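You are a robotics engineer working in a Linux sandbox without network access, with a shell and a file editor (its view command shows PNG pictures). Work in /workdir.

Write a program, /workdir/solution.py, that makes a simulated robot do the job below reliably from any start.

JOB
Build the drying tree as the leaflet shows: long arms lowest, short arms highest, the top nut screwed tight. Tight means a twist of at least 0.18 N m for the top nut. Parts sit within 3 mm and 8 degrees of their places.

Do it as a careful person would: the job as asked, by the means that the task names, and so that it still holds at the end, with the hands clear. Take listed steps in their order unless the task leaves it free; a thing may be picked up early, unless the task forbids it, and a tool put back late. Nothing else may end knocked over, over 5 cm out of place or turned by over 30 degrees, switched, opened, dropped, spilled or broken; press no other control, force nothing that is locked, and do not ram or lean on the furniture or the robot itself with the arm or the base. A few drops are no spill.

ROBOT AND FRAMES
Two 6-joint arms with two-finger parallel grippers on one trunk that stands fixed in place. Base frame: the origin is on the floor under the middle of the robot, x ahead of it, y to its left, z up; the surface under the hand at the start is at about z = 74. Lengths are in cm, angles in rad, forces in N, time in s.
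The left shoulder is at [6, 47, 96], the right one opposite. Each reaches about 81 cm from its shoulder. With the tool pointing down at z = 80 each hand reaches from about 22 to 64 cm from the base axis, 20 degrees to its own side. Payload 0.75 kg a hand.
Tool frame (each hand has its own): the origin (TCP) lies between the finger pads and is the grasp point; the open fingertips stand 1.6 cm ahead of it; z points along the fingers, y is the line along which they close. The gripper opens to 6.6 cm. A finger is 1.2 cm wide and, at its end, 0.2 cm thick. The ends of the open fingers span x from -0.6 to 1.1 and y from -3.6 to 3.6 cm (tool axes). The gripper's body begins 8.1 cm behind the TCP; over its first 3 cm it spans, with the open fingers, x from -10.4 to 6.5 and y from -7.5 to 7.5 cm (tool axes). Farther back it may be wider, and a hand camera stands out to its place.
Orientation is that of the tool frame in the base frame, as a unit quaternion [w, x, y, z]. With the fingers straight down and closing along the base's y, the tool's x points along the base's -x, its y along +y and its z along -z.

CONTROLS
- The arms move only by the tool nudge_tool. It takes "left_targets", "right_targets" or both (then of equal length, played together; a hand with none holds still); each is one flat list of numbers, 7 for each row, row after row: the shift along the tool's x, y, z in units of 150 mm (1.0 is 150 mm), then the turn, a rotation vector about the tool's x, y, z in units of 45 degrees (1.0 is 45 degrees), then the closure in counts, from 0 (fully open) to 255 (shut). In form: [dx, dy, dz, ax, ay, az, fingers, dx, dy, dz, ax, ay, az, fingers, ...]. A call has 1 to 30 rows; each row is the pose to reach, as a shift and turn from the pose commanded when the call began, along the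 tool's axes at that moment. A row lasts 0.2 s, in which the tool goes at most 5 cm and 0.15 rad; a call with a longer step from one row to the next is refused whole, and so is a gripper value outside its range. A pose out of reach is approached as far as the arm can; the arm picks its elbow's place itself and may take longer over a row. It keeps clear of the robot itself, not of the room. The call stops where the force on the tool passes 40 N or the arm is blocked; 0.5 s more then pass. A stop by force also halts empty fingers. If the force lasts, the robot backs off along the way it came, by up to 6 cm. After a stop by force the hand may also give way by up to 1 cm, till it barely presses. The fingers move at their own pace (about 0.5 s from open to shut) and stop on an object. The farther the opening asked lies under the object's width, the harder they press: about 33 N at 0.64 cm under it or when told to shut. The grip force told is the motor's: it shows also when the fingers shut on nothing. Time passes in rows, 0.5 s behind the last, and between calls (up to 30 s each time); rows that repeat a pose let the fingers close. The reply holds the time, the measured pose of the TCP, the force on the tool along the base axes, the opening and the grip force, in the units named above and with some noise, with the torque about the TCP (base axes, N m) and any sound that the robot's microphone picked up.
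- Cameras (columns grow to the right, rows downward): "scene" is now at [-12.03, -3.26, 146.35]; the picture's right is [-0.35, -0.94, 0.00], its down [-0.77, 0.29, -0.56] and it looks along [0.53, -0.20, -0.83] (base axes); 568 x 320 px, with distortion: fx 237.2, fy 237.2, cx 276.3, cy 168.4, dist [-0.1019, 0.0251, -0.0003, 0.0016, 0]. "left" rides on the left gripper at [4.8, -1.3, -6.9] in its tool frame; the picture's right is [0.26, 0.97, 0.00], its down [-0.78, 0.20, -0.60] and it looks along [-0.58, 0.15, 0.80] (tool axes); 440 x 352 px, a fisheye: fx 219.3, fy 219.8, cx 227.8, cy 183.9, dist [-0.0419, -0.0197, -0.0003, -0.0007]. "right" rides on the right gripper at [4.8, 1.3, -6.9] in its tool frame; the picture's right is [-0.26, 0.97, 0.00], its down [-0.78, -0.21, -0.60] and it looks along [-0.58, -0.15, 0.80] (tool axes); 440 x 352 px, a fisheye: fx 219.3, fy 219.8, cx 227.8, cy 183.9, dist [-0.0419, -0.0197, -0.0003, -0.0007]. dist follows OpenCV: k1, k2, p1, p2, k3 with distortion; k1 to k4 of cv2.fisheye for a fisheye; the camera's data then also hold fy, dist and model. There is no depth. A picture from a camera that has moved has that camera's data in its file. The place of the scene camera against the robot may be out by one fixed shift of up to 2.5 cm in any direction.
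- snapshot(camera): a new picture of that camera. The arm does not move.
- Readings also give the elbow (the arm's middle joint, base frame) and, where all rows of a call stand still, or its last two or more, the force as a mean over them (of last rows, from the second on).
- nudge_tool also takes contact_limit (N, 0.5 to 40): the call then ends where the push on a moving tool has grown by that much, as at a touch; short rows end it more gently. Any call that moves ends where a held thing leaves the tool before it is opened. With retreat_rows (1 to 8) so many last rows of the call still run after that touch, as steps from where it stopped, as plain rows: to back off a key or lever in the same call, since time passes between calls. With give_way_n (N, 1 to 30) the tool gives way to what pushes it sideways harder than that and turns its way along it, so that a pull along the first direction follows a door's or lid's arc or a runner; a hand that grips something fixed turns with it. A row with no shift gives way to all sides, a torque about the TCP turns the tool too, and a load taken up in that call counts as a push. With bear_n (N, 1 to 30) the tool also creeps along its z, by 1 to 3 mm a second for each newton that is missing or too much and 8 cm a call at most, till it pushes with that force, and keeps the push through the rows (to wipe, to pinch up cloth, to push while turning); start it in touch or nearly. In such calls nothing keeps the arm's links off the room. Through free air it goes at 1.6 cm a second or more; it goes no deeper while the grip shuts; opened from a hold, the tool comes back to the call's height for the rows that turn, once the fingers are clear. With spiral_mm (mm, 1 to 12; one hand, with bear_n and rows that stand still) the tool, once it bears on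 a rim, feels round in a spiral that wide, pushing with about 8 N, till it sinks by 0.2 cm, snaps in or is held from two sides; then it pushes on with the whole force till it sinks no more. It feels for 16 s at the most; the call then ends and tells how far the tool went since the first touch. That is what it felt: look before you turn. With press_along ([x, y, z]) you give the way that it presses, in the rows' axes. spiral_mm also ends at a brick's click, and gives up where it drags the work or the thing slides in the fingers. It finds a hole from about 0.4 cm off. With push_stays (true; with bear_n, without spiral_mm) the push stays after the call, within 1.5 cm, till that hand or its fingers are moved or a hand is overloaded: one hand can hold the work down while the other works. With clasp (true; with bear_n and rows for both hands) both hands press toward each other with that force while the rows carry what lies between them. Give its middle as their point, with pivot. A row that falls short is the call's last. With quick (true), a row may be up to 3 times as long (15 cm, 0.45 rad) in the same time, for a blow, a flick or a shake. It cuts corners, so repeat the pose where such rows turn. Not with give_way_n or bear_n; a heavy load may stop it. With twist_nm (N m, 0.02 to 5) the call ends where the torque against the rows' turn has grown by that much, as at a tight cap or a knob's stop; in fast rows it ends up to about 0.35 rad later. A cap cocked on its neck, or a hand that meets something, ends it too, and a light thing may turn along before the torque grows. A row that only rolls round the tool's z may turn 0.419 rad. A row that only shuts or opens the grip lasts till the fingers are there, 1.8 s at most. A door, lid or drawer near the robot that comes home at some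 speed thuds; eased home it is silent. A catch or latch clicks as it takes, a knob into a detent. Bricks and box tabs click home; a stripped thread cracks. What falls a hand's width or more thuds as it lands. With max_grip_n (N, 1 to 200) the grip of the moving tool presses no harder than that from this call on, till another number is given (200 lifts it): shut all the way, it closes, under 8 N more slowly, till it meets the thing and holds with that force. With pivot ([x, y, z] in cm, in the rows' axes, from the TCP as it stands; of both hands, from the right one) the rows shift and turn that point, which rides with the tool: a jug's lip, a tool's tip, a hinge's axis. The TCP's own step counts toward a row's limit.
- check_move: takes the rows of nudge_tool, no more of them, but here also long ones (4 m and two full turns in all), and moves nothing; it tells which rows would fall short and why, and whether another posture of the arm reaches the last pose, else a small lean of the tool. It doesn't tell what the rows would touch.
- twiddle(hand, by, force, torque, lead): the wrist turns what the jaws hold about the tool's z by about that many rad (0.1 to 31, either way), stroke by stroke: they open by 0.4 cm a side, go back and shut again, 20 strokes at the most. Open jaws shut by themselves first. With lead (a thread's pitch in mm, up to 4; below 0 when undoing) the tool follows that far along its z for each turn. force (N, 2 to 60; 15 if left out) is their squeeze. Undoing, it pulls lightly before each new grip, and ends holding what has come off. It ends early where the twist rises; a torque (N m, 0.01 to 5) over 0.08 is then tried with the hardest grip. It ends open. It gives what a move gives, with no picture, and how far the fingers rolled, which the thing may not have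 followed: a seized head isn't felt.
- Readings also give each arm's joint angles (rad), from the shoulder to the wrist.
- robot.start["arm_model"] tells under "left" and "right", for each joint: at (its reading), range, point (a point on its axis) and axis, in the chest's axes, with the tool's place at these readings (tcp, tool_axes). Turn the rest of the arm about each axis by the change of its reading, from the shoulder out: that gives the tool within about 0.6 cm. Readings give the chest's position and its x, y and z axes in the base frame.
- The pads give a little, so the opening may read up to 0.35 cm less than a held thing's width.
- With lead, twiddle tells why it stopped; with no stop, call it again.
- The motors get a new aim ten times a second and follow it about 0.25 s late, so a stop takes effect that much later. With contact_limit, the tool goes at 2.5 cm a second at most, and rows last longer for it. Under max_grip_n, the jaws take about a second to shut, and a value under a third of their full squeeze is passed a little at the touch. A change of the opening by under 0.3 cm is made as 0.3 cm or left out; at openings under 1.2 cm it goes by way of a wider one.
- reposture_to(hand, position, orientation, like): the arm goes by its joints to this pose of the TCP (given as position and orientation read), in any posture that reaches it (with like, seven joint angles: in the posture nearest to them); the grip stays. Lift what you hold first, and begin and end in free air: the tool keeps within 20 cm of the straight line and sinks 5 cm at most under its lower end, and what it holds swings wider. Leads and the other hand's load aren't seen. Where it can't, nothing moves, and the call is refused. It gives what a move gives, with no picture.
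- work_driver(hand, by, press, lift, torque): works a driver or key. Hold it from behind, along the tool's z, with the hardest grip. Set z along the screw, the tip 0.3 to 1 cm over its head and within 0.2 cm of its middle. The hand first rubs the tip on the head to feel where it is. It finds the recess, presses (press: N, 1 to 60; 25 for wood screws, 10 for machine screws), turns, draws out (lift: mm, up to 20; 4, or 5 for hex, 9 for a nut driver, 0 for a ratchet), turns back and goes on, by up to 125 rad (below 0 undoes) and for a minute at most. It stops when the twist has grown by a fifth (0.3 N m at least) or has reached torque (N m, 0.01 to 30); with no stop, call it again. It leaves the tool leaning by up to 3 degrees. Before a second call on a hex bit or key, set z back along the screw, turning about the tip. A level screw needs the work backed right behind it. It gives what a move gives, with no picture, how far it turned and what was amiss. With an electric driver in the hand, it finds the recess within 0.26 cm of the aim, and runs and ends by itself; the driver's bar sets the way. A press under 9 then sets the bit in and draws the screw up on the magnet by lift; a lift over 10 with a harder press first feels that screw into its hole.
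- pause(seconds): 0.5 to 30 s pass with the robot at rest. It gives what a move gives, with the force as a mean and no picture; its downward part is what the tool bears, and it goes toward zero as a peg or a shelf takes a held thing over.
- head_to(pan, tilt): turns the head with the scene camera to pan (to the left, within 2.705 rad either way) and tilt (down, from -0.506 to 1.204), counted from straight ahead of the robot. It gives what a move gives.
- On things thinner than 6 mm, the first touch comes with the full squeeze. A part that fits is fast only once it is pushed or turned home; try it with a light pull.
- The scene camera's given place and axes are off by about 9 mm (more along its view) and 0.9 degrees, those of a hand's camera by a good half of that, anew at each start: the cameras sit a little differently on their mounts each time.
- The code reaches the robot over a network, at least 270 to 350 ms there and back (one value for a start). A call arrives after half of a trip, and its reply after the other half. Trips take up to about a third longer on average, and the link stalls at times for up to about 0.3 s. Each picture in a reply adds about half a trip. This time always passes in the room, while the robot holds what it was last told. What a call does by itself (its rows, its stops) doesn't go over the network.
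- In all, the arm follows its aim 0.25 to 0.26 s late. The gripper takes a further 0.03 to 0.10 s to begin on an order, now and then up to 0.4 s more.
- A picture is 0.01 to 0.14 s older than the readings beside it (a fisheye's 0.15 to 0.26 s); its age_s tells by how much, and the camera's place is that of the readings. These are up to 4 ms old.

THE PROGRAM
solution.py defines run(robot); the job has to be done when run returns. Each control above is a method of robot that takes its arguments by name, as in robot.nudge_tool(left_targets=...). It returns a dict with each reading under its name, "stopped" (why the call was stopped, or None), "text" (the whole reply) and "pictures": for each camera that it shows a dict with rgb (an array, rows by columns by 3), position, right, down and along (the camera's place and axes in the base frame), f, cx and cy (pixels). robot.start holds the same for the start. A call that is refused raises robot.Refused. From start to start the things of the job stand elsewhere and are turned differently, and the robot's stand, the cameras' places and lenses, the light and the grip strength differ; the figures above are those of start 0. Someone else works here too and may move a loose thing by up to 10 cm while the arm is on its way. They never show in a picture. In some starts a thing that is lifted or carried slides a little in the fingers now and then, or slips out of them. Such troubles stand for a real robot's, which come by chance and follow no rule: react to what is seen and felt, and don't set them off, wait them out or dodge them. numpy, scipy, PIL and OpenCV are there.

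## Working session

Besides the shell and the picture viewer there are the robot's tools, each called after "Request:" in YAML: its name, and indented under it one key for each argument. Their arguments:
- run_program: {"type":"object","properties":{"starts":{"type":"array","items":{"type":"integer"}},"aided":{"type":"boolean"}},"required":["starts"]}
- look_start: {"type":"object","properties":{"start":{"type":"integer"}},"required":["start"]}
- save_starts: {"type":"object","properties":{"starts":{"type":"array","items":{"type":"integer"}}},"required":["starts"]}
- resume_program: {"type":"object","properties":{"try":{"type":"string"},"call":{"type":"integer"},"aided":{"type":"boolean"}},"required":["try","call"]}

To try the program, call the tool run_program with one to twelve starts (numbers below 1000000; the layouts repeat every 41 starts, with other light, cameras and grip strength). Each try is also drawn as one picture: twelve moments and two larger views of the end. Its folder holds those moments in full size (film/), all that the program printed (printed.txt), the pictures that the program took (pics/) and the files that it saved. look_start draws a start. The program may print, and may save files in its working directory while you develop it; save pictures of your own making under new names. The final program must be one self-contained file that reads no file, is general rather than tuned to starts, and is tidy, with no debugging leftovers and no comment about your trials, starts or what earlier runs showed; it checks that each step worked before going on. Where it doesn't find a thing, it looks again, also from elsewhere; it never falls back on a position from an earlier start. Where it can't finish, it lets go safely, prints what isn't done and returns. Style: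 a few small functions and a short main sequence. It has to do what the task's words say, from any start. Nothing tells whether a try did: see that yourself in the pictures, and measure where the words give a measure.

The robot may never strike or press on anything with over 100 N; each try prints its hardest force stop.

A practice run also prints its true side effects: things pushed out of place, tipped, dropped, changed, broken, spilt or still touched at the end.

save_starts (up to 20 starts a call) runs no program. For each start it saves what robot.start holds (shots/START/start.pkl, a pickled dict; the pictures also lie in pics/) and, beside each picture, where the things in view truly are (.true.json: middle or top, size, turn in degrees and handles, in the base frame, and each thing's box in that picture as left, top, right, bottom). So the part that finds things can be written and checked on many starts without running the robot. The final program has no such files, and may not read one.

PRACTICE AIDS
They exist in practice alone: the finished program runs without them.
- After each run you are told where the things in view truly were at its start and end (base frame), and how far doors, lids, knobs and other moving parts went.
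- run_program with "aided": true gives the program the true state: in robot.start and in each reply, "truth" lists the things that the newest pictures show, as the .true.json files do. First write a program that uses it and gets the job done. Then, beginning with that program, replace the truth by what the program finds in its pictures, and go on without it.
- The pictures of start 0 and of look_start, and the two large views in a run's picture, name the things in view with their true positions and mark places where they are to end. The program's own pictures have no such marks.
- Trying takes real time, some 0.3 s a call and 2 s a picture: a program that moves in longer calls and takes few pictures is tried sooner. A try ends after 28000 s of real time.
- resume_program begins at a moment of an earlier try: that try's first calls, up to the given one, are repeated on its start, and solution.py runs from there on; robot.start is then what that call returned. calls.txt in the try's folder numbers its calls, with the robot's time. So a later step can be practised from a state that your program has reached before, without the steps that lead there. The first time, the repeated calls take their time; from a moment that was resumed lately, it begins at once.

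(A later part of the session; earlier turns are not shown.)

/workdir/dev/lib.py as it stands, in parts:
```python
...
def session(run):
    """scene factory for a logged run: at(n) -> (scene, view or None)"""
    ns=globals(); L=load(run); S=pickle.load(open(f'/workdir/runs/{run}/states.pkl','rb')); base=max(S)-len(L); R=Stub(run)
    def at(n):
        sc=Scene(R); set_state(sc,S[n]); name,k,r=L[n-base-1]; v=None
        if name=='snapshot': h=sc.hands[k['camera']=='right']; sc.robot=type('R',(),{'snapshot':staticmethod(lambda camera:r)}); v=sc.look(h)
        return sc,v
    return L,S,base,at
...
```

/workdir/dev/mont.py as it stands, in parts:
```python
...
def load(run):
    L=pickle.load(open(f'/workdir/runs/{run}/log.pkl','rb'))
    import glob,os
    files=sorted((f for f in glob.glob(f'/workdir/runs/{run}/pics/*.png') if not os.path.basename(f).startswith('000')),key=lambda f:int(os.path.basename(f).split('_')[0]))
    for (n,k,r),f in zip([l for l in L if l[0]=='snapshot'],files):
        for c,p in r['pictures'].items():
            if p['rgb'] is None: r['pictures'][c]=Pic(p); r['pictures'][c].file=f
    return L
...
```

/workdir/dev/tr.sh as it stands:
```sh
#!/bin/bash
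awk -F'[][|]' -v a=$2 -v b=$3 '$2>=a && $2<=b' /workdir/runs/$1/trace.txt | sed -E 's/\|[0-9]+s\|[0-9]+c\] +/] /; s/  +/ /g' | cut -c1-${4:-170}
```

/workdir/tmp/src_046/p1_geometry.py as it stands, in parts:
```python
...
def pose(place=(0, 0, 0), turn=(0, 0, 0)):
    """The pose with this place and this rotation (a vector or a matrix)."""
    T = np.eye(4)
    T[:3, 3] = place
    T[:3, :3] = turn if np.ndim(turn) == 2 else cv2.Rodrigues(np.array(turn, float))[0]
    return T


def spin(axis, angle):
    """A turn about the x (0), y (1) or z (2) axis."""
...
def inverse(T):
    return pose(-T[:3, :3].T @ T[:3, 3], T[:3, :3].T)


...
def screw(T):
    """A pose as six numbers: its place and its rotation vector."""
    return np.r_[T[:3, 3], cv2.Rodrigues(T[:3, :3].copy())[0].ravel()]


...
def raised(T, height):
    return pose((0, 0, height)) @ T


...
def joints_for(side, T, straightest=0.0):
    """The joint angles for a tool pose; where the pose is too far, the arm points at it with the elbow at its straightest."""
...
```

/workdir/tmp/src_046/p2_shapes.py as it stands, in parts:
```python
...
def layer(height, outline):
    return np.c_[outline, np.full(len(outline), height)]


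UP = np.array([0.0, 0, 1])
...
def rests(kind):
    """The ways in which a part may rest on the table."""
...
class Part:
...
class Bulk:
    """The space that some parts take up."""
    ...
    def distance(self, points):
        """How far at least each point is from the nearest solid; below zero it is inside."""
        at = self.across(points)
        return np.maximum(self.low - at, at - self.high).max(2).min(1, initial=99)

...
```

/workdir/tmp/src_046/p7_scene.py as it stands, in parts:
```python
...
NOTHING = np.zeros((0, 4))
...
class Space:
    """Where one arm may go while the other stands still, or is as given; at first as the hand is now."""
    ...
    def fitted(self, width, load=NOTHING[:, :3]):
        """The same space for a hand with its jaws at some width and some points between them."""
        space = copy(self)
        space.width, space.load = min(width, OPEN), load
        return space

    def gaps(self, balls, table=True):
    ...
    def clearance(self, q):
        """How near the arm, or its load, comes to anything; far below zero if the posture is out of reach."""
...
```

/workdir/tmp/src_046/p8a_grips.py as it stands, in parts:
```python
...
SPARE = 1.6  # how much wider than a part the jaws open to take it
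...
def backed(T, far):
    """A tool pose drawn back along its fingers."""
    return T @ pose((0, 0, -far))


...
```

```bash
cd /workdir && cat > tmp/q1.py <<'E'
exec(open('/workdir/dev/lib.py').read())
L,S,base,at=session('046_start222')
for i,(n,k,r) in enumerate(L):
    if r.get('stopped') and 'twist' not in r['stopped'] and 'torque' not in r['stopped']: print(i+1,n,r['stopped'][:200])
sc,v=at(468); h=sc.holder; print(h.held.kind, screw(h.hold), h.width)
c=Counter(); chance=sc.chance; kind=h.held.kind; space=Space(sc,h,other=NOTHING)
empty, planned, ways = space.fitted(h.width + SPARE), Bulk(sc.planned), rests(kind)
cl=[]
for _ in range(8000):
    yaw, roll = chance.uniform(-np.pi, np.pi, 2) * [1, "arm" not in kind]; w=chance.integers(len(ways))
    part = Part(kind, pose(chance.uniform((26, -58, 0), (64, 58, 0)), yaw * UP) @ ways[w] @ spin(2, roll))
    T, skin = part.T @ inverse(h.hold), part.skin
    if T[2, 2] < 0 and h.room(joints_for(h.side, T)) > 0.08 and skin[:, 0].min() > 25 and abs(skin[:, 1]).max() < 59:
        c['reach',w]+=1
        room = min(space.bulk.distance(skin).min(), planned.distance(skin).min(), space.gaps(layer(0, skin), table=False).min())
        if room>.7:
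            c['room',w]+=1; cl.append((w,*[empty.clearance(joints_for(h.side,X)) for X in (T, backed(T, 3.5), raised(T, 3))]))
cl=np.array(cl); print(c)
for w in range(4):
    if (cl[:,0]==w).any(): print(w,np.percentile(cl[cl[:,0]==w][:,1:],[50,90,100],axis=0).round(3).tolist())
E
python3 tmp/q1.py
```

```text
486 nudge_tool stopped in row 3 (left hand): the force on the tool passed its limit at 40 N (the readings are from after the stop); the commanded pose is now the measured one
short arm [ 9.04  0.59  1.42  0.04  2.2  -2.2 ] 1.08
Counter({('reach', np.int64(0)): 609, ('room', np.int64(0)): 237, ('reach', np.int64(3)): 164, ('room', np.int64(3)): 46})
0 [[0.043, 2.118, 1.858], [0.043, 3.541, 3.043], [0.043, 3.541, 3.043]]
3 [[-6.929, -6.919, -3.929], [-6.929, -6.919, -3.929], [-6.929, -6.919, -3.929]]
```

```bash
cd /workdir && cat src/p4_hand.py; cat dev/calls.py; python3 dev/calls.py 046_start222 474 492
```

```text
# ------------------------------------------------------------------ moving a hand

OPEN = 6.6
PAD = np.array([0.4, 0, 1.0])  # the middle between the pads, in the tool's frame
FRICTION = np.array([5.5, 8, 8, 3, 2, 6]) * 1e-3  # how far each joint's aim leads it before it slides
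STIFFNESS = np.array([43, 265, 227, 10.4, 37.1, 10.4])  # N m per rad


def beads(xs, ys, zs, radius):
    return [(x, y, z, radius) for x in xs for y in ys for z in zs]


FINGER = np.array(beads((0.2, 0.62), [0.22], [1.35], 0.32) + beads((0.0, 0.85), [0.4], [0.6], 0.45)
                  + beads((-0.3, 1.1), [0.65], [-0.4], 0.6) + beads((-0.6, 0.45, 1.5), [1.05], [-1.6], 0.8)
                  + beads((-0.9, 0.5, 1.9), [1.5], [-3.1], 1.1) + beads((-1.6, 0.35, 2.3), [1.7], (-5, -7), 1.45))
BODY = np.array(beads((-5, -7.5, -10), (-1.2, 1.2), (-11, -13), 2.3) + beads((-0.7, 1.7), np.linspace(-6.2, 6.2, 7), [-9.3], 2.0)
                + beads([-1], (-1, 1), (-12.5, -16), 3.8) + [(4.7, 1.3, -8.5, 2.5), (3.5, 0, -11.5, 2.5)])


def gripper_balls(width):
    """The right gripper in its tool's frame, as balls (x, y, z, radius)."""
    finger = FINGER + [0, width / 2, 0, 0]
    return np.r_[finger, finger * [1, -1, 1, 1], BODY]


class Hand:
    """One arm with its gripper and camera. Joint angles are true ones: the readings plus an offset."""

    def __init__(self, robot, side):
        self.robot, self.side, self.shoulder = robot, side, (MIRROR[side] @ SHOULDER)[:3, 3]
        self.offset, self.lead = np.zeros(6), np.zeros(6)
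        self.closure, self.held, self.hold, self.grip, self.fellow = 0, None, None, None, None
        self.note(robot.start)
        self.stated_mount = inverse(tool_at(side, self.read)) @ camera_pose(robot.start["pictures"][side])
        self.mount, self.white, self.vivid = self.stated_mount, None, None
        self.blank = View(robot.start["pictures"][side], self)  # shows what the open fingers hide

    def note(self, reply):
        w, *v = unit(np.array(reply[self.side + "_orientation"], float))
        turn = unit(np.array(v)) * 2 * np.arctan2(length(v), w)
        self.read = joints_for(self.side, pose(reply[self.side + "_position"], turn))
        self.width = reply[self.side + "_grip_width"]
        self.force = np.array(reply.get(self.side + "_mean force", reply[self.side + "_force"]))
        self.reply = reply

    @property
    def q(self):
        return self.read + self.offset

    @property
    def tool(self):
        return tool_at(self.side, self.q)

    def room(self, q):
        """How far the joints are from their nearest limit in a posture; below zero it is out of reach."""
        return min((q - self.offset - JOINT_LOW).min(), (JOINT_HIGH - q + self.offset).min())

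    def reachable(self, q):
        """The nearest to a posture that the joints can get to by the short way round."""
        read = self.read + (q - self.q + np.pi) % (2 * np.pi) - np.pi
        return read.clip(np.minimum(JOINT_LOW, self.read), np.maximum(JOINT_HIGH, self.read)) + self.offset

    def toward(self, T):
        """The posture for a tool pose, or the one that stretches toward it."""
        return joints_for(self.side, T, min(JOINT_LOW[2], self.read[2]) + self.offset[2])

    def balls(self, q=None, width=None):
        """The arm as balls: its gripper, then seven from the wrist on and five from the elbow on."""
        elbow, wrist, tool = links(self.side, self.q if q is None else q)
        gripper = gripper_balls(width or self.width) @ MIRROR[self.side]
        limbs = np.r_[np.linspace(wrist[:3, 3], elbow[:3, 3], 7, endpoint=False),
                      np.linspace(elbow[:3, 3], self.shoulder, 5)]
        return np.r_[np.c_[carry(tool, gripper[:, :3]), gripper[:, 3]], np.c_[limbs, np.full(12, 4.5)]]

    def play(self, aims, pressing=False, **options):
        """Sends joint aims, one a row. Unless it presses, a joint that has slid is taken to be led by its friction."""
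        back, before = inverse(tool_at(self.side, self.read + self.lead)), self.q
        units = np.repeat([15, np.pi / 4], 3)
        rows = [np.r_[screw(back @ tool_at(self.side, aim - self.offset)) / units, self.closure] for aim in aims]
        try:
            reply = self.robot.nudge_tool(**{self.side + "_targets": np.ravel(rows).tolist()}, **options)
        except self.robot.Refused as refusal:
            raise Trouble(f"a move of the {self.side} hand was refused: {refusal}") from None
        self.note(reply)
        self.lead = np.zeros(6) if reply["stopped"] else aims[-1] - self.q
        if not (pressing or reply["stopped"]):
            moved = self.q - before
            self.lead = np.where(abs(moved) > 0.008, FRICTION * np.sign(moved), self.lead.clip(-FRICTION, FRICTION))
        self.fellow.note(reply)
        if self.held:
            self.held.T = self.tool @ self.hold
        for hand in (self, self.fellow):
            if hand.held and abs(hand.width - hand.grip.width) > 0.45:
                part, hand.held = hand.held, None
                raise Dropped(part, f"has slipped from the {hand.side} hand")
        return not reply["stopped"]

    def follow(self, path, speed=3.5):
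        """Runs along a list of postures at so many cm a row, starting and ending gently."""
        path = np.array([self.q + self.lead, *path])
        fine = np.vstack([np.linspace(a, b, 20, endpoint=False) for a, b in zip(path, path[1:])] + [path[-1:]])
        tools = [tool_at(self.side, q) for q in fine]
        steps = np.array([gap(A, B) for A, B in zip(tools, tools[1:])])
        rows = np.r_[0, np.cumsum(np.maximum.reduce([length(steps[:, :3]) / speed, length(steps[:, 3:]) / 0.12,
                                                      abs(np.diff(fine, axis=0)).max(1) / 0.14]) + 1e-9)]
        calls = int(rows[-1] // 20) + 1
        share = rows[-1] / calls
        ease = np.minimum(np.minimum(*np.array([[1], [-1]]) * np.arange(int(share) + 3) + [[1], [int(share) + 3]]), 3)
        for call in range(calls):
            at = share * (call + np.cumsum(ease) / ease.sum()) if share > 1 else [share / 2, share]
            aims = np.array([np.interp(at, rows, joint) for joint in fine.T]).T
            moved = aims[-1] - aims[max(len(aims) - 4, 0)]
            push = FRICTION * np.tanh(moved / 0.004)
            if not self.play([*(aims + push), aims[-1] + push]):
                raise Trouble(f"the {self.side} hand was stopped: {self.reply['stopped']}")

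    def shift(self, path, push=0.0, **options):
        """A small move along some postures, with the joints' friction taken up first so that they start together."""
        change = path[-1] - self.q
        lead = np.where(abs(change) > 5e-4, FRICTION * np.sign(change), self.lead.clip(-FRICTION, FRICTION) / 2)
        return self.play([q + lead + push for q in (*path, path[-1])], **options)

    def glide(self, goal, held=np.eye(4), speed=0.5, **options):
        """Takes a pose that rides with the tool straight to the goal, at so many cm a row, as far as the arm reaches."""
        start = self.tool @ held
        way = gap(start, goal)
        rows = int(np.clip(max(length(way[:3]) / speed, length(way[3:]) / 0.05), 2, 28))
        poses = [nudged(start, start[:3, 3], way * (k + 1) / rows) for k in range(rows)]
        return self.shift([self.reachable(self.toward(T @ inverse(held))) for T in poses], **options)

    def correction(self, goal, held, leading=1, about=UP):
        """The change of the wrist and one more joint that gives a riding pose the goal's place and its turn about an axis."""
        change, joints, wanted = np.zeros(6), [leading, 3, 4, 5], block_diag(np.eye(3), about)
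        for _ in range(2):
            miss = gap(tool_at(self.side, self.q + change) @ held, goal)
            change[joints] += np.linalg.solve(wanted @ jacobian(self.side, self.q + change, held)[:, joints], wanted @ miss)
        return change

    def settle(self, goal, held):
        """Takes up what a move has left between a riding pose and its goal; tells whether it is about there."""
        along = self.tool[:3, 2]
        leading = np.argmax(abs(along @ jacobian(self.side, self.q)[:3, :3]) * [1, 1.5, 1])
        for leave in np.linspace(0.13, 0.34, 8):
            miss = gap(self.tool @ held, goal)
            if abs(miss[2]) < leave and length(miss[:2]) < leave + 0.07:
                break
            self.shift(np.linspace(self.q, self.q + self.correction(goal, held, leading, along), 4)[1:])
        return length(gap(self.tool @ held, goal)[:3]) < 0.6

    def dip(self, goal, held, depth, lead=0.013, wiggle=0.0):
        """Sets the wrist for a riding pose to pass through the goal, and takes it to some depth by the shoulder alone.

        The other joints are left to their friction, which would bend the way if they moved.
        """
        change = self.correction(goal, held)
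        turn = self.correction(goal @ spin(2, wiggle), held) - change
        drop = change[1] + depth / -jacobian(self.side, self.q, held)[2, 1]
        wrist, shoulder = self.q + change * [0, 0, 0, 1, 1, 1], np.eye(6)[1]
        shares = [(0, 0), (0.4, 0), (0.7, 0), (1, 0)] + ([(1, 1), (1, -1), (1, 0)] if wiggle else []) + [(1, 0)]
        self.play([wrist + shoulder * (drop * part + lead * np.sign(drop)) + turn * way for part, way in shares], pressing=True)

    def effort(self, force, held):
        """How far the joints' aims must lead them for a riding point to push with a force."""
        return jacobian(self.side, self.q, held)[:3].T @ force / 100 / STIFFNESS

    def relax(self):
        self.play(np.linspace(self.q + self.lead, self.q, 5)[1:], pressing=True)

    def roll(self, change, **options):
        """Turns the downward tool about the line between its pads, by the wrist alone; tells whether nothing stopped it."""
        start, step = self.q + self.lead, np.eye(6)[5] * MIRROR[self.side][1, 1] * change
        pads, aims = tool_at(self.side, start) @ pose(PAD), np.linspace(start, start + step, int(abs(change) / 0.14) + 2)
        for q in aims:
            q[3:5] += np.linalg.solve(jacobian(self.side, q, pose(PAD))[:2, 3:5], gap(tool_at(self.side, q) @ pose(PAD), pads)[:2])
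        return self.play([*aims[1:], aims[-1]], pressing=True, **options)

    @property
    def rolled(self):
        return self.q[5] * MIRROR[self.side][1, 1]

    @property
    def twist(self):
        """The torque with which the tool turns about its z, with the wrist's friction."""
        return -self.tool[:3, 2] @ self.reply[self.side + "_torque"]

    def jaws(self, width, **options):
        self.closure = float(np.clip(255 * (1 - width / OPEN), 0, 255))
        self.play([self.q + self.lead] * 5, pressing=True, **options)
exec(open('/workdir/dev/lib.py').read())
run,a,b=sys.argv[1],int(sys.argv[2]),int(sys.argv[3])
L=pickle.load(open(f'/workdir/runs/{run}/log.pkl','rb')); S=pickle.load(open(f'/workdir/runs/{run}/states.pkl','rb')); base=max(S)-len(L)
for n in range(a,b+1):
    name,k,r=L[n-base-1]
    if name=='snapshot': print(n,'snap',k['camera']); continue
    s='left' if 'left_targets' in k else 'right'; R=np.reshape(k[s+'_targets'],(-1,7)); o={x:y for x,y in k.items() if 'targets' not in x}
    print(n,s[0],len(R),'cmd',(R[-1,:6]*np.repeat([15,.785],3)).round(2),int(R[-1,6]),o or '','pos',np.array(r[s+'_position']),'q5',r[s+'_joint angles'][-1],'w',r[s+'_grip_width'],'F',np.array(r[s+'_force']).round(0),'tz',r[s+'_torque'][2],(r['stopped'] or '')[:70])
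474 snap left
475 l 7 cmd [  0.86   0.74 -12.56  -0.     0.    -0.01] 255  pos [35.6  23.4  91.66] q5 -0.023 w 1.08 F [-0. -1. -4.] tz 0.08 
476 l 21 cmd [-0.58 17.27  1.64  0.12  0.02 -2.09] 255  pos [47.72 35.33 91.58] q5 1.581 w 1.08 F [-3.  1. -0.] tz -0.05 
477 l 7 cmd [-0.23  0.93 13.58 -0.02 -0.02  0.03] 255  pos [47.58 35.16 78.31] q5 1.566 w 1.08 F [ 0. -0.  3.] tz 0.05 
478 snap left
479 l 5 cmd [-0.66  0.08  2.25  0.    0.   -0.04] 255  pos [47.47 35.67 76.09] q5 1.574 w 1.08 F [ 0. -1.  2.] tz -0.07 
480 l 4 cmd [ 0.37 -0.29  0.69  0.01  0.01  0.03] 255  pos [47.59 35.51 75.66] q5 1.546 w 1.08 F [-3.  2.  7.] tz 0.05 
481 l 4 cmd [ 0.12 -0.05  0.33  0.    0.   -0.  ] 255  pos [47.69 35.48 75.64] q5 1.545 w 1.08 F [-5.  3. 14.] tz 0.01 
482 l 4 cmd [ 0.04  0.06  0.35 -0.    0.    0.  ] 255  pos [47.7  35.49 75.63] q5 1.536 w 1.08 F [-9.  4. 20.] tz 0.01 
483 l 4 cmd [ 0.02  0.1   0.39 -0.01  0.   -0.  ] 255  pos [47.75 35.47 75.61] q5 1.525 w 1.08 F [-10.   4.  27.] tz 0.04 
484 l 4 cmd [-0.04  0.11  0.41 -0.01  0.   -0.  ] 255  pos [47.89 35.43 75.6 ] q5 1.522 w 1.08 F [-16.   5.  33.] tz 0.07 
485 l 4 cmd [-0.07  0.24  0.41 -0.02  0.    0.  ] 255  pos [47.92 35.43 75.59] q5 1.518 w 1.08 F [-14.   5.  36.] tz 0.05 
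486 l 4 cmd [-0.03  0.21  0.44 -0.01  0.    0.  ] 255  pos [48.05 35.46 75.67] q5 1.515 w 1.08 F [ 2. -1.  0.] tz -0.02 stopped in row 3 (left hand): the force on the tool passed its limit a
487 l 4 cmd [ 0.11  0.68  0.97 -0.03  0.01  0.01] 255  pos [48.01 35.46 75.66] q5 1.501 w 1.08 F [-1.  1. 10.] tz 0.02 
488 l 4 cmd [-0.22 -0.25 -0.38  0.01 -0.   -0.01] 255  pos [48.   35.46 75.66] q5 1.501 w 1.08 F [-3.  0.  8.] tz -0.01 
489 l 5 cmd [0. 0. 0. 0. 0. 0.] 146  pos [47.88 35.46 75.67] q5 1.499 w 2.76 F [-1.  0.  2.] tz -0.04 
490 l 5 cmd [-0.25 -0.35 -4.03  0.01 -0.01 -0.  ] 146  pos [47.51 35.93 78.11] q5 1.517 w 2.78 F [ 0. -0. -3.] tz -0.01 
491 l 5 cmd [0. 0. 0. 0. 0. 0.] 0  pos [47.55 36.05 78.12] q5 1.517 w 6.58 F [-1. -0. -4.] tz -0.02 
492 l 7 cmd [  0.87   0.24 -13.43   0.    -0.     0.  ] 0  pos [47.69 35.97 91.55] q5 1.541 w 6.58 F [ 1. -0. -3.] tz -0.04 
```

```bash
cd /workdir && cat > tmp/q2.py <<'E'
import pickle,glob,numpy as np,sys
np.set_printoptions(suppress=True,linewidth=200,precision=2)
allf=[]
for d in sorted(glob.glob('runs/04[06]_*')):
    L=pickle.load(open(d+'/log.pkl','rb')); seq=[]; out=[]
    for i,(n,k,r) in enumerate(L):
        if n!='nudge_tool': continue
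        s='left' if 'left_targets' in k else 'right'; rows=len(k[s+'_targets'])//7
        f=np.array(r[s+'_force']); z=r[s+'_position'][2]; cl=k[s+'_targets'][-1]
        if rows==4: seq.append((i+1,f[2],z,cl))
        else:
            if seq and z<84:
                m=max(x[1] for x in seq); allf.append(m)
                if m>13: out.append(f"{seq[0][0]}({'P' if seq[0][3]>250 else 'T'}) pre {pre:.0f}: "+' '.join(f'{x[1]:.0f}' for x in seq))
            seq=[]; pre=f[2]
    print(d[5:],' | '.join(out))
print(np.percentile(allf,[50,75,90,95,99]),len(allf))
E
python3 tmp/q2.py; dev/tr.sh 046_start273 270 470 230
```

```text
040_start124 
040_start125 
040_start63 
040_start64 
040_start65 
040_start66 
040_start79 
040_start80 
046_start210 
046_start222 112(P) pre 2: 4 8 12 17 21 27 34 36 34 | 480(P) pre 2: 7 14 20 27 33 36 0 10 8
046_start224 
046_start248 
046_start250 
046_start255 
046_start264 765(T) pre 2: 5 9 14 | 924(T) pre 1: 4 8 14 13
046_start273 1262(T) pre 2: 9 13
046_start64 
[ 2.1   2.7   4.    5.6  10.32] 691
[271] lined up left tilt 24 room 0.39
[271] base moved [ 0.12 -0.07 -0.07] [ 0.1 -0.1 1.9] tilt [ 0. -0.6] share 0.67/3
[274] thread True pecks 1 -9,43,-115 >-4,45,-179
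[278] thread True pecks 1 -1,-7,-32 >7,-9,-122
[282] slid [ 0.02 -0.11 0.03] [-0. -0.3 -0.3] F [ 1.6 -2. 9.8]
[286] height left -0.04 share 0.91 views 1
[286] 3 post
[289] take post@49,-25,80 right tilt 0 w1.2 fit at [0. 0. 9.5]
[293] near post [-0.06 -0.06 0.03] [-0.1 -0.1 2.1] share 0.73/1
[297] near post [-0.02 0.03 0.07] [ 0. -0.1 -0.6] share 0.70/3
[301] near post [ 0.01 -0. 0.01] [ 0. -0. 0.6] share 0.69/4
[304] taken pad off [-0.03 0. -0.08] turn [ 0. -0.1 0. ] w 1.1
[309] hold share 0.54/1 pad [ 0.12 0.03 -0.18] turn [-0.1 0.9 -0. ] w 1.1
[313] hold share 0.49/3 pad [ 0.26 -0.05 0.11] turn [ 0.2 -1.6 0. ] w 1.1
[314] lined up right tilt 1 room 0.84
[314] base moved [ 0.02 -0.08 0.06] [-0.4 0.1 0.4] tilt [ 0.2 -0.3] share 0.72/3
[318] thread False pecks 3 73,-68,125 73,-47,123 75,-48,125
[323] hold SLID share 0.49/1 pad [-0.02 0. 0.44] turn [-0.1 1.5 -0. ] w 1.1
[327] hold SLID share 0.64/3 pad [-0.13 0.03 0.33] turn [-0.5 1.3 0. ] w 1.1
[328] lined up right tilt 2 room 0.84
[328] base moved [ 0. -0.04 0.02] [ 0.3 -0. 0.4] tilt [ 0.1 -0.6] share 0.71/3
[362] thread False pecks 14 2,-17,53 -1,-12,53 14,-20,54 -16,0,50 -2,-24,51 -4,7,33 -22,-22,53 28,-17,49 2,18,52 -1,-21,47 32,4,51 -23,-6,47 13,-40,46 13,30,45
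[363] TROUBLE Lost: the post does not go onto the foot <build add_part>
[364] hold share 0.71/1 pad [-0.02 0. 0. ] turn [ 0.4 0.3 -0.1] w 1.1
[369] hold share 0.67/1 pad [ 0.02 -0.01 0.26] turn [ 0.1 -0.5 0. ] w 1.1
[374] put post@48,-9,80
[407] tree moved [-0.15 -0.04 -0.18] [-0.3 -0.3 1.9] share 0.75/5
[407] looked again, missing {}
[407] 3 post
[407] take post@48,-9,80 right tilt 0 w1.2 fit at [-0. 0. 9.5]
[410] near post [ 0.07 -0.18 0.05] [-0.2 -0.1 1.2] share 0.68/1
[417] near post [ 0.04 0.14 -0.17] [-0.1 0.1 0.5] share 0.63/3
[421] near post [ 0. -0.03 -0.05] [-0.1 -0.2 -0.8] share 0.61/4
[425] taken pad off [-0. -0.19 -0.04] turn [-0. -1. 0.] w 1.1
[430] hold share 0.72/1 pad [-0.02 0.14 -0.21] turn [-0.1 -0.1 -0. ] w 1.1
[434] hold share 0.69/3 pad [-0. 0.04 -0.08] turn [ 0. -0.1 -0. ] w 1.1
[435] lined up right tilt 1 room 0.82
[435] base moved [-0.02 -0.08 0.19] [ 0.2 0.4 -0.1] tilt [ 0.3 -0.5] share 0.78/3
[441] thread True pecks 1 -5,7,-10 >-9,11,-129
[448] slid [-0.12 0.17 0.06] [ 0.3 -0. -0.1] F [-0.8 1.2 2.1]
[452] height left 0.06 share 0.63 views 1
[452] 4 hub
[454] take hub@60,2,75 left tilt 34 w5.9 fit at [ 0. -0. 1.1]
[458] near hub [0.09 0.06 0.09] [0.4 0.1 0.3] share 0.85/1
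[462] near hub [-0.03 0.03 0.01] [ 0.1 -0.1 -0. ] share 0.85/3
[466] near hub [ 0. -0. 0.01] [-0. -0. -0.] share 0.84/4
[469] taken pad off [ 0.2 -0.2 -0.01] turn [ 0. 3. -0.] w 5.81
```

```bash
cd /workdir && cat src/p3_vision.py; cat dev/see.py
```

```text
# ------------------------------------------------------------------ pictures

FINGER_OUTLINE = np.array([[2.2, 3.5, -5.4], [1.517, 1.638, -1.65], [0.91, 0, 1.745],
                           [-0.091, -0.048, 1.582], [-2.033, 0.502, -3.65], [-3.2, 0.85, -7]])


def camera_pose(picture):
    u, _, v = np.linalg.svd(np.c_[picture["right"], picture["down"], picture["along"]])
    return pose(picture["position"], u @ v)


def pick_out(image, pixels):
    pixels = np.asarray(pixels, np.float32)
    flat = np.r_[pixels.reshape(-1, 2), np.zeros((-pixels[..., 0].size % 1024 + 1024, 2), np.float32)].reshape(-1, 1024, 2)
    values = cv2.remap(image, flat, None, cv2.INTER_LINEAR).reshape(-1, *image.shape[2:])
    return values[:pixels[..., 0].size].reshape(pixels.shape[:-1] + image.shape[2:])


def ramp(value, start, end):
    return np.clip((value - start) / (end - start), 0, 1)


class View:
    """One picture of a hand's fisheye camera, with the pose that it was taken from."""

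    def __init__(self, picture, hand, balls=()):
        self.hand, self.width, self.balls, self.jaw = hand, hand.width, balls, None
        self.read = joints_for(hand.side, camera_pose(picture) @ inverse(hand.stated_mount))
        self.rgb = cv2.GaussianBlur(picture["rgb"].astype(np.float32), (0, 0), 0.6)
        self.focus, self.centre = np.array([picture["f"], picture["fy"]]), np.array([picture["cx"], picture["cy"]])
        self.bend = np.array(picture["dist"], float)
        self.place()

    def place(self):
        self.T = tool_at(self.hand.side, self.read + self.hand.offset) @ self.hand.mount

    @property
    def eye(self):
        return self.T[:3, 3]

    def project(self, points, T=None):
        x, y, z = np.moveaxis(carry(inverse(self.T if T is None else T), points), -1, 0)
        off = np.hypot(x, y) + 1e-9
        angle = np.minimum(np.arctan2(off, z), 1.5)
        scale = angle * np.polyval(np.r_[self.bend[::-1], 1], angle * angle) / off
        return np.stack([x * scale, y * scale], -1) * self.focus + self.centre

    def onto(self, pixels, height):
        """Where the rays through some pixels meet a level plane."""
        flat = cv2.fisheye.undistortPoints(((pixels - self.centre) / self.focus)[None], np.eye(3), self.bend)[0]
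        rays = layer(1, flat) @ self.T[:3, :3].T
        return self.eye + rays * ((height - self.eye[2]) / np.minimum(rays[:, 2], -1e-3))[:, None]

    def fingers(self, steps=12):
        """The outlines of the two fingers in the tool's frame."""
        outline = np.vstack([np.linspace(a, b, steps) for a, b in zip(FINGER_OUTLINE, FINGER_OUTLINE[1:])])
        return [(outline + [0, self.width / 2, 0]) * [1, sign, 1] for sign in (1, -1)]

    @cached_property
    def clear(self):
        """1 where the picture shows the room, 0 where it shows the robot or nothing."""
        return self.past_fingers((1, -1))

    def past_fingers(self, sides):
        rows, columns = np.indices(self.rgb.shape[:2])
        clear = np.uint8(np.hypot(columns - self.centre[0], rows - self.centre[1]) < 0.97 * self.focus[0])
        for sign in sides:
            outline = np.r_[self.fingers()[sign < 0], np.linspace([-3.2, 6 * sign, -8], [2.2, 9 * sign, -6], 8)]
            cv2.fillPoly(clear, [np.int32(self.project(outline, self.hand.mount).round())], 0)
        for *middle, radius in self.balls:
            size = self.focus[0] * (radius + 0.25) / max(length(middle - self.eye), radius)
            cv2.circle(clear, np.int32(self.project(middle)), int(size), 0, -1)
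        return cv2.erode(clear, np.ones((5, 5)), borderValue=0).astype(np.float32)

    def sees(self, points):
        """Which points neither the robot nor a mask hides; a finger hides nothing on the camera's side of its pad."""
        pixels = self.project(points)
        between = abs(points[:, 1]) < self.width / 2 + 0.15
        return (pick_out(self.clear, pixels) > 0.99) | (self.jaw is not None and between & (pick_out(self.jaw, pixels) > 0.99))

    def without(self, parts):
        """The same picture with some parts masked out."""
        view = copy(self)
        view.clear = self.clear.copy()
        for part in parts:
            piece = part.shape.solid * 100 + (part.shape.points[:, 0] // 3 if "arm" in part.kind else 0)
            for k in np.unique(piece):
                outline = cv2.convexHull(np.int32(self.project(carry(part.T, part.shape.points[piece == k])).round()))
                cv2.drawContours(view.clear, [outline], 0, 0, -1)
                cv2.drawContours(view.clear, [outline], 0, 0, 5)
        return view

    def riding(self):
        """The same picture, placed in the tool's frame; in the shade of the fingers, a part may have any colour."""
        view = self.without([])
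        view.T, view.jaw = self.hand.mount, self.past_fingers([sign for sign in (1, -1) if sign * self.hand.mount[1, 3] > self.width / 2])
        view.colours = {name: np.maximum(share, self.colours["shade"]) for name, share in self.colours.items()}
        return view

    @cached_property
    def colours(self):
        """How well each pixel fits each colour, judged against the colour of the table."""
        red, green, blue = np.moveaxis(np.log((self.rgb + 8) / (self.hand.white + 8)), -1, 0)
        warm, leafy, light = (red - blue) / self.hand.vivid, (green - (red + blue) / 2) / self.hand.vivid, (red + green + blue) / 3
        maps = {"green": ramp(leafy - 0.12 * warm.clip(0), 0.08, 0.18),
                "wood": ramp(warm, 0.24, 0.42) * ramp(light, -1.6, -1.2) * ramp(leafy + 0.02 * ramp(light, -0.3, 0), 0, 0.04),
                "rack": ramp(warm, 0.16, 0.3) * ramp(light, -0.5, -0.8) * ramp(leafy, 0.02, -0.01)}
        grey = 1 - np.maximum.reduce(list(maps.values()))
        maps.update(dark=grey * ramp(light, -0.3, -0.5), pale=grey * ramp(light, -0.9, -0.6), black=grey * ramp(light, -1.0, -1.2))
        maps["metal"] = np.maximum(maps["pale"], 0.8 * (1 - maps["wood"]) * (1 - maps["black"]))  # it mirrors what is near
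        maps["shade"] = 0.8 * ramp(light, -0.9, -1.2)
        maps["foreign"] = np.maximum(ramp(warm, 0.05, 0.12), ramp(light, -0.35, -0.55)) * (1 - maps["green"])
        maps["mesh"] = ramp(cv2.GaussianBlur(abs(light - cv2.GaussianBlur(light, (0, 0), 2)).clip(0, 0.06), (0, 0), 3), 0.012, 0.025)
        return {name: np.uint8(255 * share) for name, share in maps.items()}

    def shows(self, colour, pixels):
        return pick_out(self.colours[colour], pixels) / 255


# ------------------------------------------------------------------ fitting parts to pictures

def outline_of(part, view, others=()):
    """The edge samples that the camera sees: place, outward normal, direction, whether it is a silhouette, and weight."""
    shape, eye = part.shape, carry(inverse(part.T), view.eye)
    sight = eye - shape.points
    front, next_front = (sight * shape.face).sum(1) > 0, (sight * shape.next_face).sum(1) > 0
    seen = np.flatnonzero(np.where(shape.rounded, front != next_front, front | next_front))
    normal = unit(np.cross(sight[seen], shape.along[seen]))
    corner, silhouette = (shape.face + shape.next_face)[seen], (front != next_front)[seen]
    normal *= np.sign((normal * corner).sum(1))[:, None]
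    points, turn = carry(part.T, shape.points[seen]), part.T[:3, :3].T
    hidden = Bulk([part]).hides(points, view.eye, -0.02)
    hidden[np.arange(len(seen)), shape.solid[seen]] = False
    keep = ~hidden.any(1) & view.sees(points)
    keep[keep] = ~Bulk([other for other in others if other is not part]).hides(points[keep], view.eye, 0.05).any(1)
    points += shape.eased[seen] * (np.where(silhouette[:, None], normal, unit(corner)) - corner) @ turn
    return points[keep], normal[keep] @ turn, shape.along[seen][keep] @ turn, silhouette[keep], shape.weight[seen][keep]


def edges_near(part, view, others, reach):
    """Looks for the part's edges within so many pixels: samples, normals, misses (cm), pixels per cm, trust and more."""
    points, normal, along, silhouette, weight = outline_of(part, view, others)
    pixels = view.project(points)
    outward = (view.project(points + 0.01 * normal) - pixels) / 0.01
    steps = np.arange(-reach - 2, reach + 2.1, 0.5)
    line = pixels[:, None] + steps[:, None] * unit(outward)[:, None]
    onward = (view.project(points + 0.01 * along) - pixels) / 0.01
    profile = sum(pick_out(view.rgb, line + k * unit(onward)[:, None]) for k in (-1, 0, 1)) / 3
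    slope = length(profile[:, 2:] - profile[:, :-2])
    before, peak, after = slope[:, 2:-4], slope[:, 3:-3], slope[:, 4:-2]
    own = view.shows("pale" if part.kind == "foot" else part.shape.colour, line)
    if part.kind == "foot":
        own = np.where((carry(inverse(part.T), points)[:, 2] > 1.1)[:, None], own, view.shows("dark", line))
    inside, outside = own[:, 1:-7], own[:, 7:-1] * silhouette[:, None]
    score = (np.sqrt(peak) * (peak >= before) * (peak >= after) * np.exp(-0.7 * (steps[4:-4] / reach) ** 2)
             * (0.1 + inside) * (1 - 0.5 * outside))
    best = np.arange(len(points)), score.argmax(1)
    found = steps[4:-4][best[1]] + 0.25 * (before - after)[best] / np.minimum((before - 2 * peak + after)[best], -1e-6)
    trust = ramp(peak[best], 3, 14) * inside[best] * (score[best] > 0)
    return points, normal, found / length(outward), length(outward), trust, silhouette, weight * ramp(length(onward), 0, 16)


def leeway(shift, turn, axes=np.eye(3)):
    """How far a pose may be off along and about some axes, as a covariance in the base frame."""
    spread = np.kron(np.eye(2), axes) * np.r_[np.broadcast_to(shift, 3), np.broadcast_to(turn, 3)]
    return spread @ spread.T


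def tied(parts, about, together, play=1.0):
    """The leeway of some parts that move about a point nearly as one."""
    levers = np.vstack([np.eye(6) - np.kron([[0, 1], [0, 0]], np.cross(np.eye(3), part.middle - about)) for part in parts])
    return levers @ together @ levers.T + block_diag(*[leeway(0.03 * play, 0.015 * play)] * len(parts))


def nudged(T, about, step):
    return pose(about + step[:3], step[3:]) @ pose(-about) @ T


def fit(parts, views, part_leeway, view_leeway, others=(), reaches=(6, 4, 2.5, 1.5, 1.5)):
    """Moves parts and views within their leeway till the edges agree; gives how the views were moved.

    A part may look a third of a pixel fatter or slimmer than it is, which must not be taken for its distance.
    """
    prior = np.linalg.inv(block_diag(*part_leeway, *(view_leeway or [leeway(1e-4, 1e-5)] * len(views))))
    moved = np.zeros(len(prior))
    for reach in reaches:
        terms = []
        for (i, part), (j, view) in itertools.product(enumerate(parts), enumerate(views, len(parts))):
            points, normal, miss, scale, trust, silhouette, weight = edges_near(part, view, others, reach)
            rows = np.c_[normal, np.cross(points - part.middle, normal), -normal, -np.cross(points - view.eye, normal)]
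            terms.append((np.r_[6 * i:6 * i + 6, 6 * j:6 * j + 6], rows * scale[:, None], miss * scale, trust * weight, silhouette))
        step = np.zeros(len(prior))
        for softness in (reach, reach / 2, reach / 3, reach / 4):
            matrix, pull = prior.copy(), -prior @ moved
            for index, rows, miss, trust, silhouette in terms:
                weight = trust / (1 + ((miss - rows @ step[index]) / softness) ** 2)
                weighted = rows.T * weight - np.outer(rows.T @ (weight * silhouette), weight * silhouette) / (weight @ silhouette + 9)
                matrix[np.ix_(index, index)] += weighted @ rows
                pull[index] += weighted @ miss
            step = np.linalg.solve(matrix, pull)
        moved += step
        for thing, about, its_step in zip([*parts, *views], [p.middle for p in parts] + [v.eye for v in views],
                                          step.reshape(-1, 6)):
            thing.T = nudged(thing.T, about, its_step)
    return moved[6 * len(parts):]


def support(part, views, others=()):
    """How many of the part's edge samples the pictures bear out, how many they should show, and the weighed balance of the two."""
    total = np.zeros(3)
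    for view in views:
        _, _, miss, scale, trust, _, weight = edges_near(part, view, others, 2)
        off = abs(miss * scale)
        total += trust @ ramp(off, 1.4, 0.7), len(trust), weight @ (trust * ramp(off, 1.9, 0.9) - 0.35)
    return total


VIEW_LEEWAY = leeway(0.15, 0.005)  # what the joints' offsets leave unexplained of a camera's pose
CLOSE_LEEWAY = leeway(0.02, 0.002)  # the same between pictures that are taken a few cm apart


class Trial:
    """Some parts as they are fitted from guessed poses, and how well the pictures then bear them out."""

    def __init__(self, parts, poses, views, its_leeway, others, reach, view_leeway=CLOSE_LEEWAY):
        self.parts, taken_from = [Part(part.kind, T) for part, T in zip(parts, poses)], [view.T for view in views]
        others = [other for other in others if other not in parts] + self.parts
        fit(self.parts, views, [its_leeway], [view_leeway] * len(views), others, [r for r in (12, 9, 6, 4, 2.5, 1.5, 1.5) if r <= reach])
        good, seen, merits = np.transpose([support(part, views, others) for part in self.parts])
        self.merit, self.share, self.shares = merits.sum() / len(views), good.sum() / max(seen.sum(), 40), good / seen.clip(40)
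        good, seen, _ = support(self.parts[0], views[-1:], others)
        self.still_there = good > 0.28 * seen - 5
        for view, T in zip(views, taken_from):
            view.T = T


def refit(parts, views, its_leeway, others=(), lookalikes=(), guesses=(), doubt=3, **options):
    """The best fit of some parts: from where they are, from moves that hardly change their looks and, at need, from others."""
    def tried(move, reach, its_doubt):
        trial = Trial(parts, [move @ part.T for part in parts], views, its_leeway, others, reach, **options)
        trial.merit -= its_doubt
        return trial

    trials = [tried(np.eye(4), 4, 0), tried(np.eye(4), 12, 1), *(tried(move, 9, doubt) for move in lookalikes)]
    share = max(trial.share for trial in trials)
    if share < 0.65:
        trials += [trial for move in guesses if (trial := tried(move, 9, 2 * doubt)).share > share + 0.12]
    return max(trials, key=lambda trial: trial.merit)
"""see.py RUN:n,n ... -> tmp/a.png"""
exec(open('/workdir/dev/lib.py').read())
import os
ims=[]; box=eval(os.environ.get('BOX','(130,90,330,290)')); s=int(os.environ.get('S',2))
for arg in sys.argv[1:]:
    run,ns=arg.split(':'); L,S,base,at=session(run)
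    ns=snaps(L,base,*map(int,ns.split('-'))) if '-' in ns else map(int,ns.split(','))
    for n in ns:
        sc,v=at(n); h=v.hand
        ims.append(shot(v,[p for p in sc.parts if p is not h.held and length(p.middle-v.eye)<30],[p for p in sc.parts if p is not h.held],h.held and Part(h.held.kind,h.hold),box,s,n))
mont(ims,int(os.environ.get('C',4)))
```

```bash
cd /workdir && BOX=120,60,340,300 S=2 C=4 python3 dev/see.py 046_start273:305-328 046_start273:428-432
```

```text
(no output)
```

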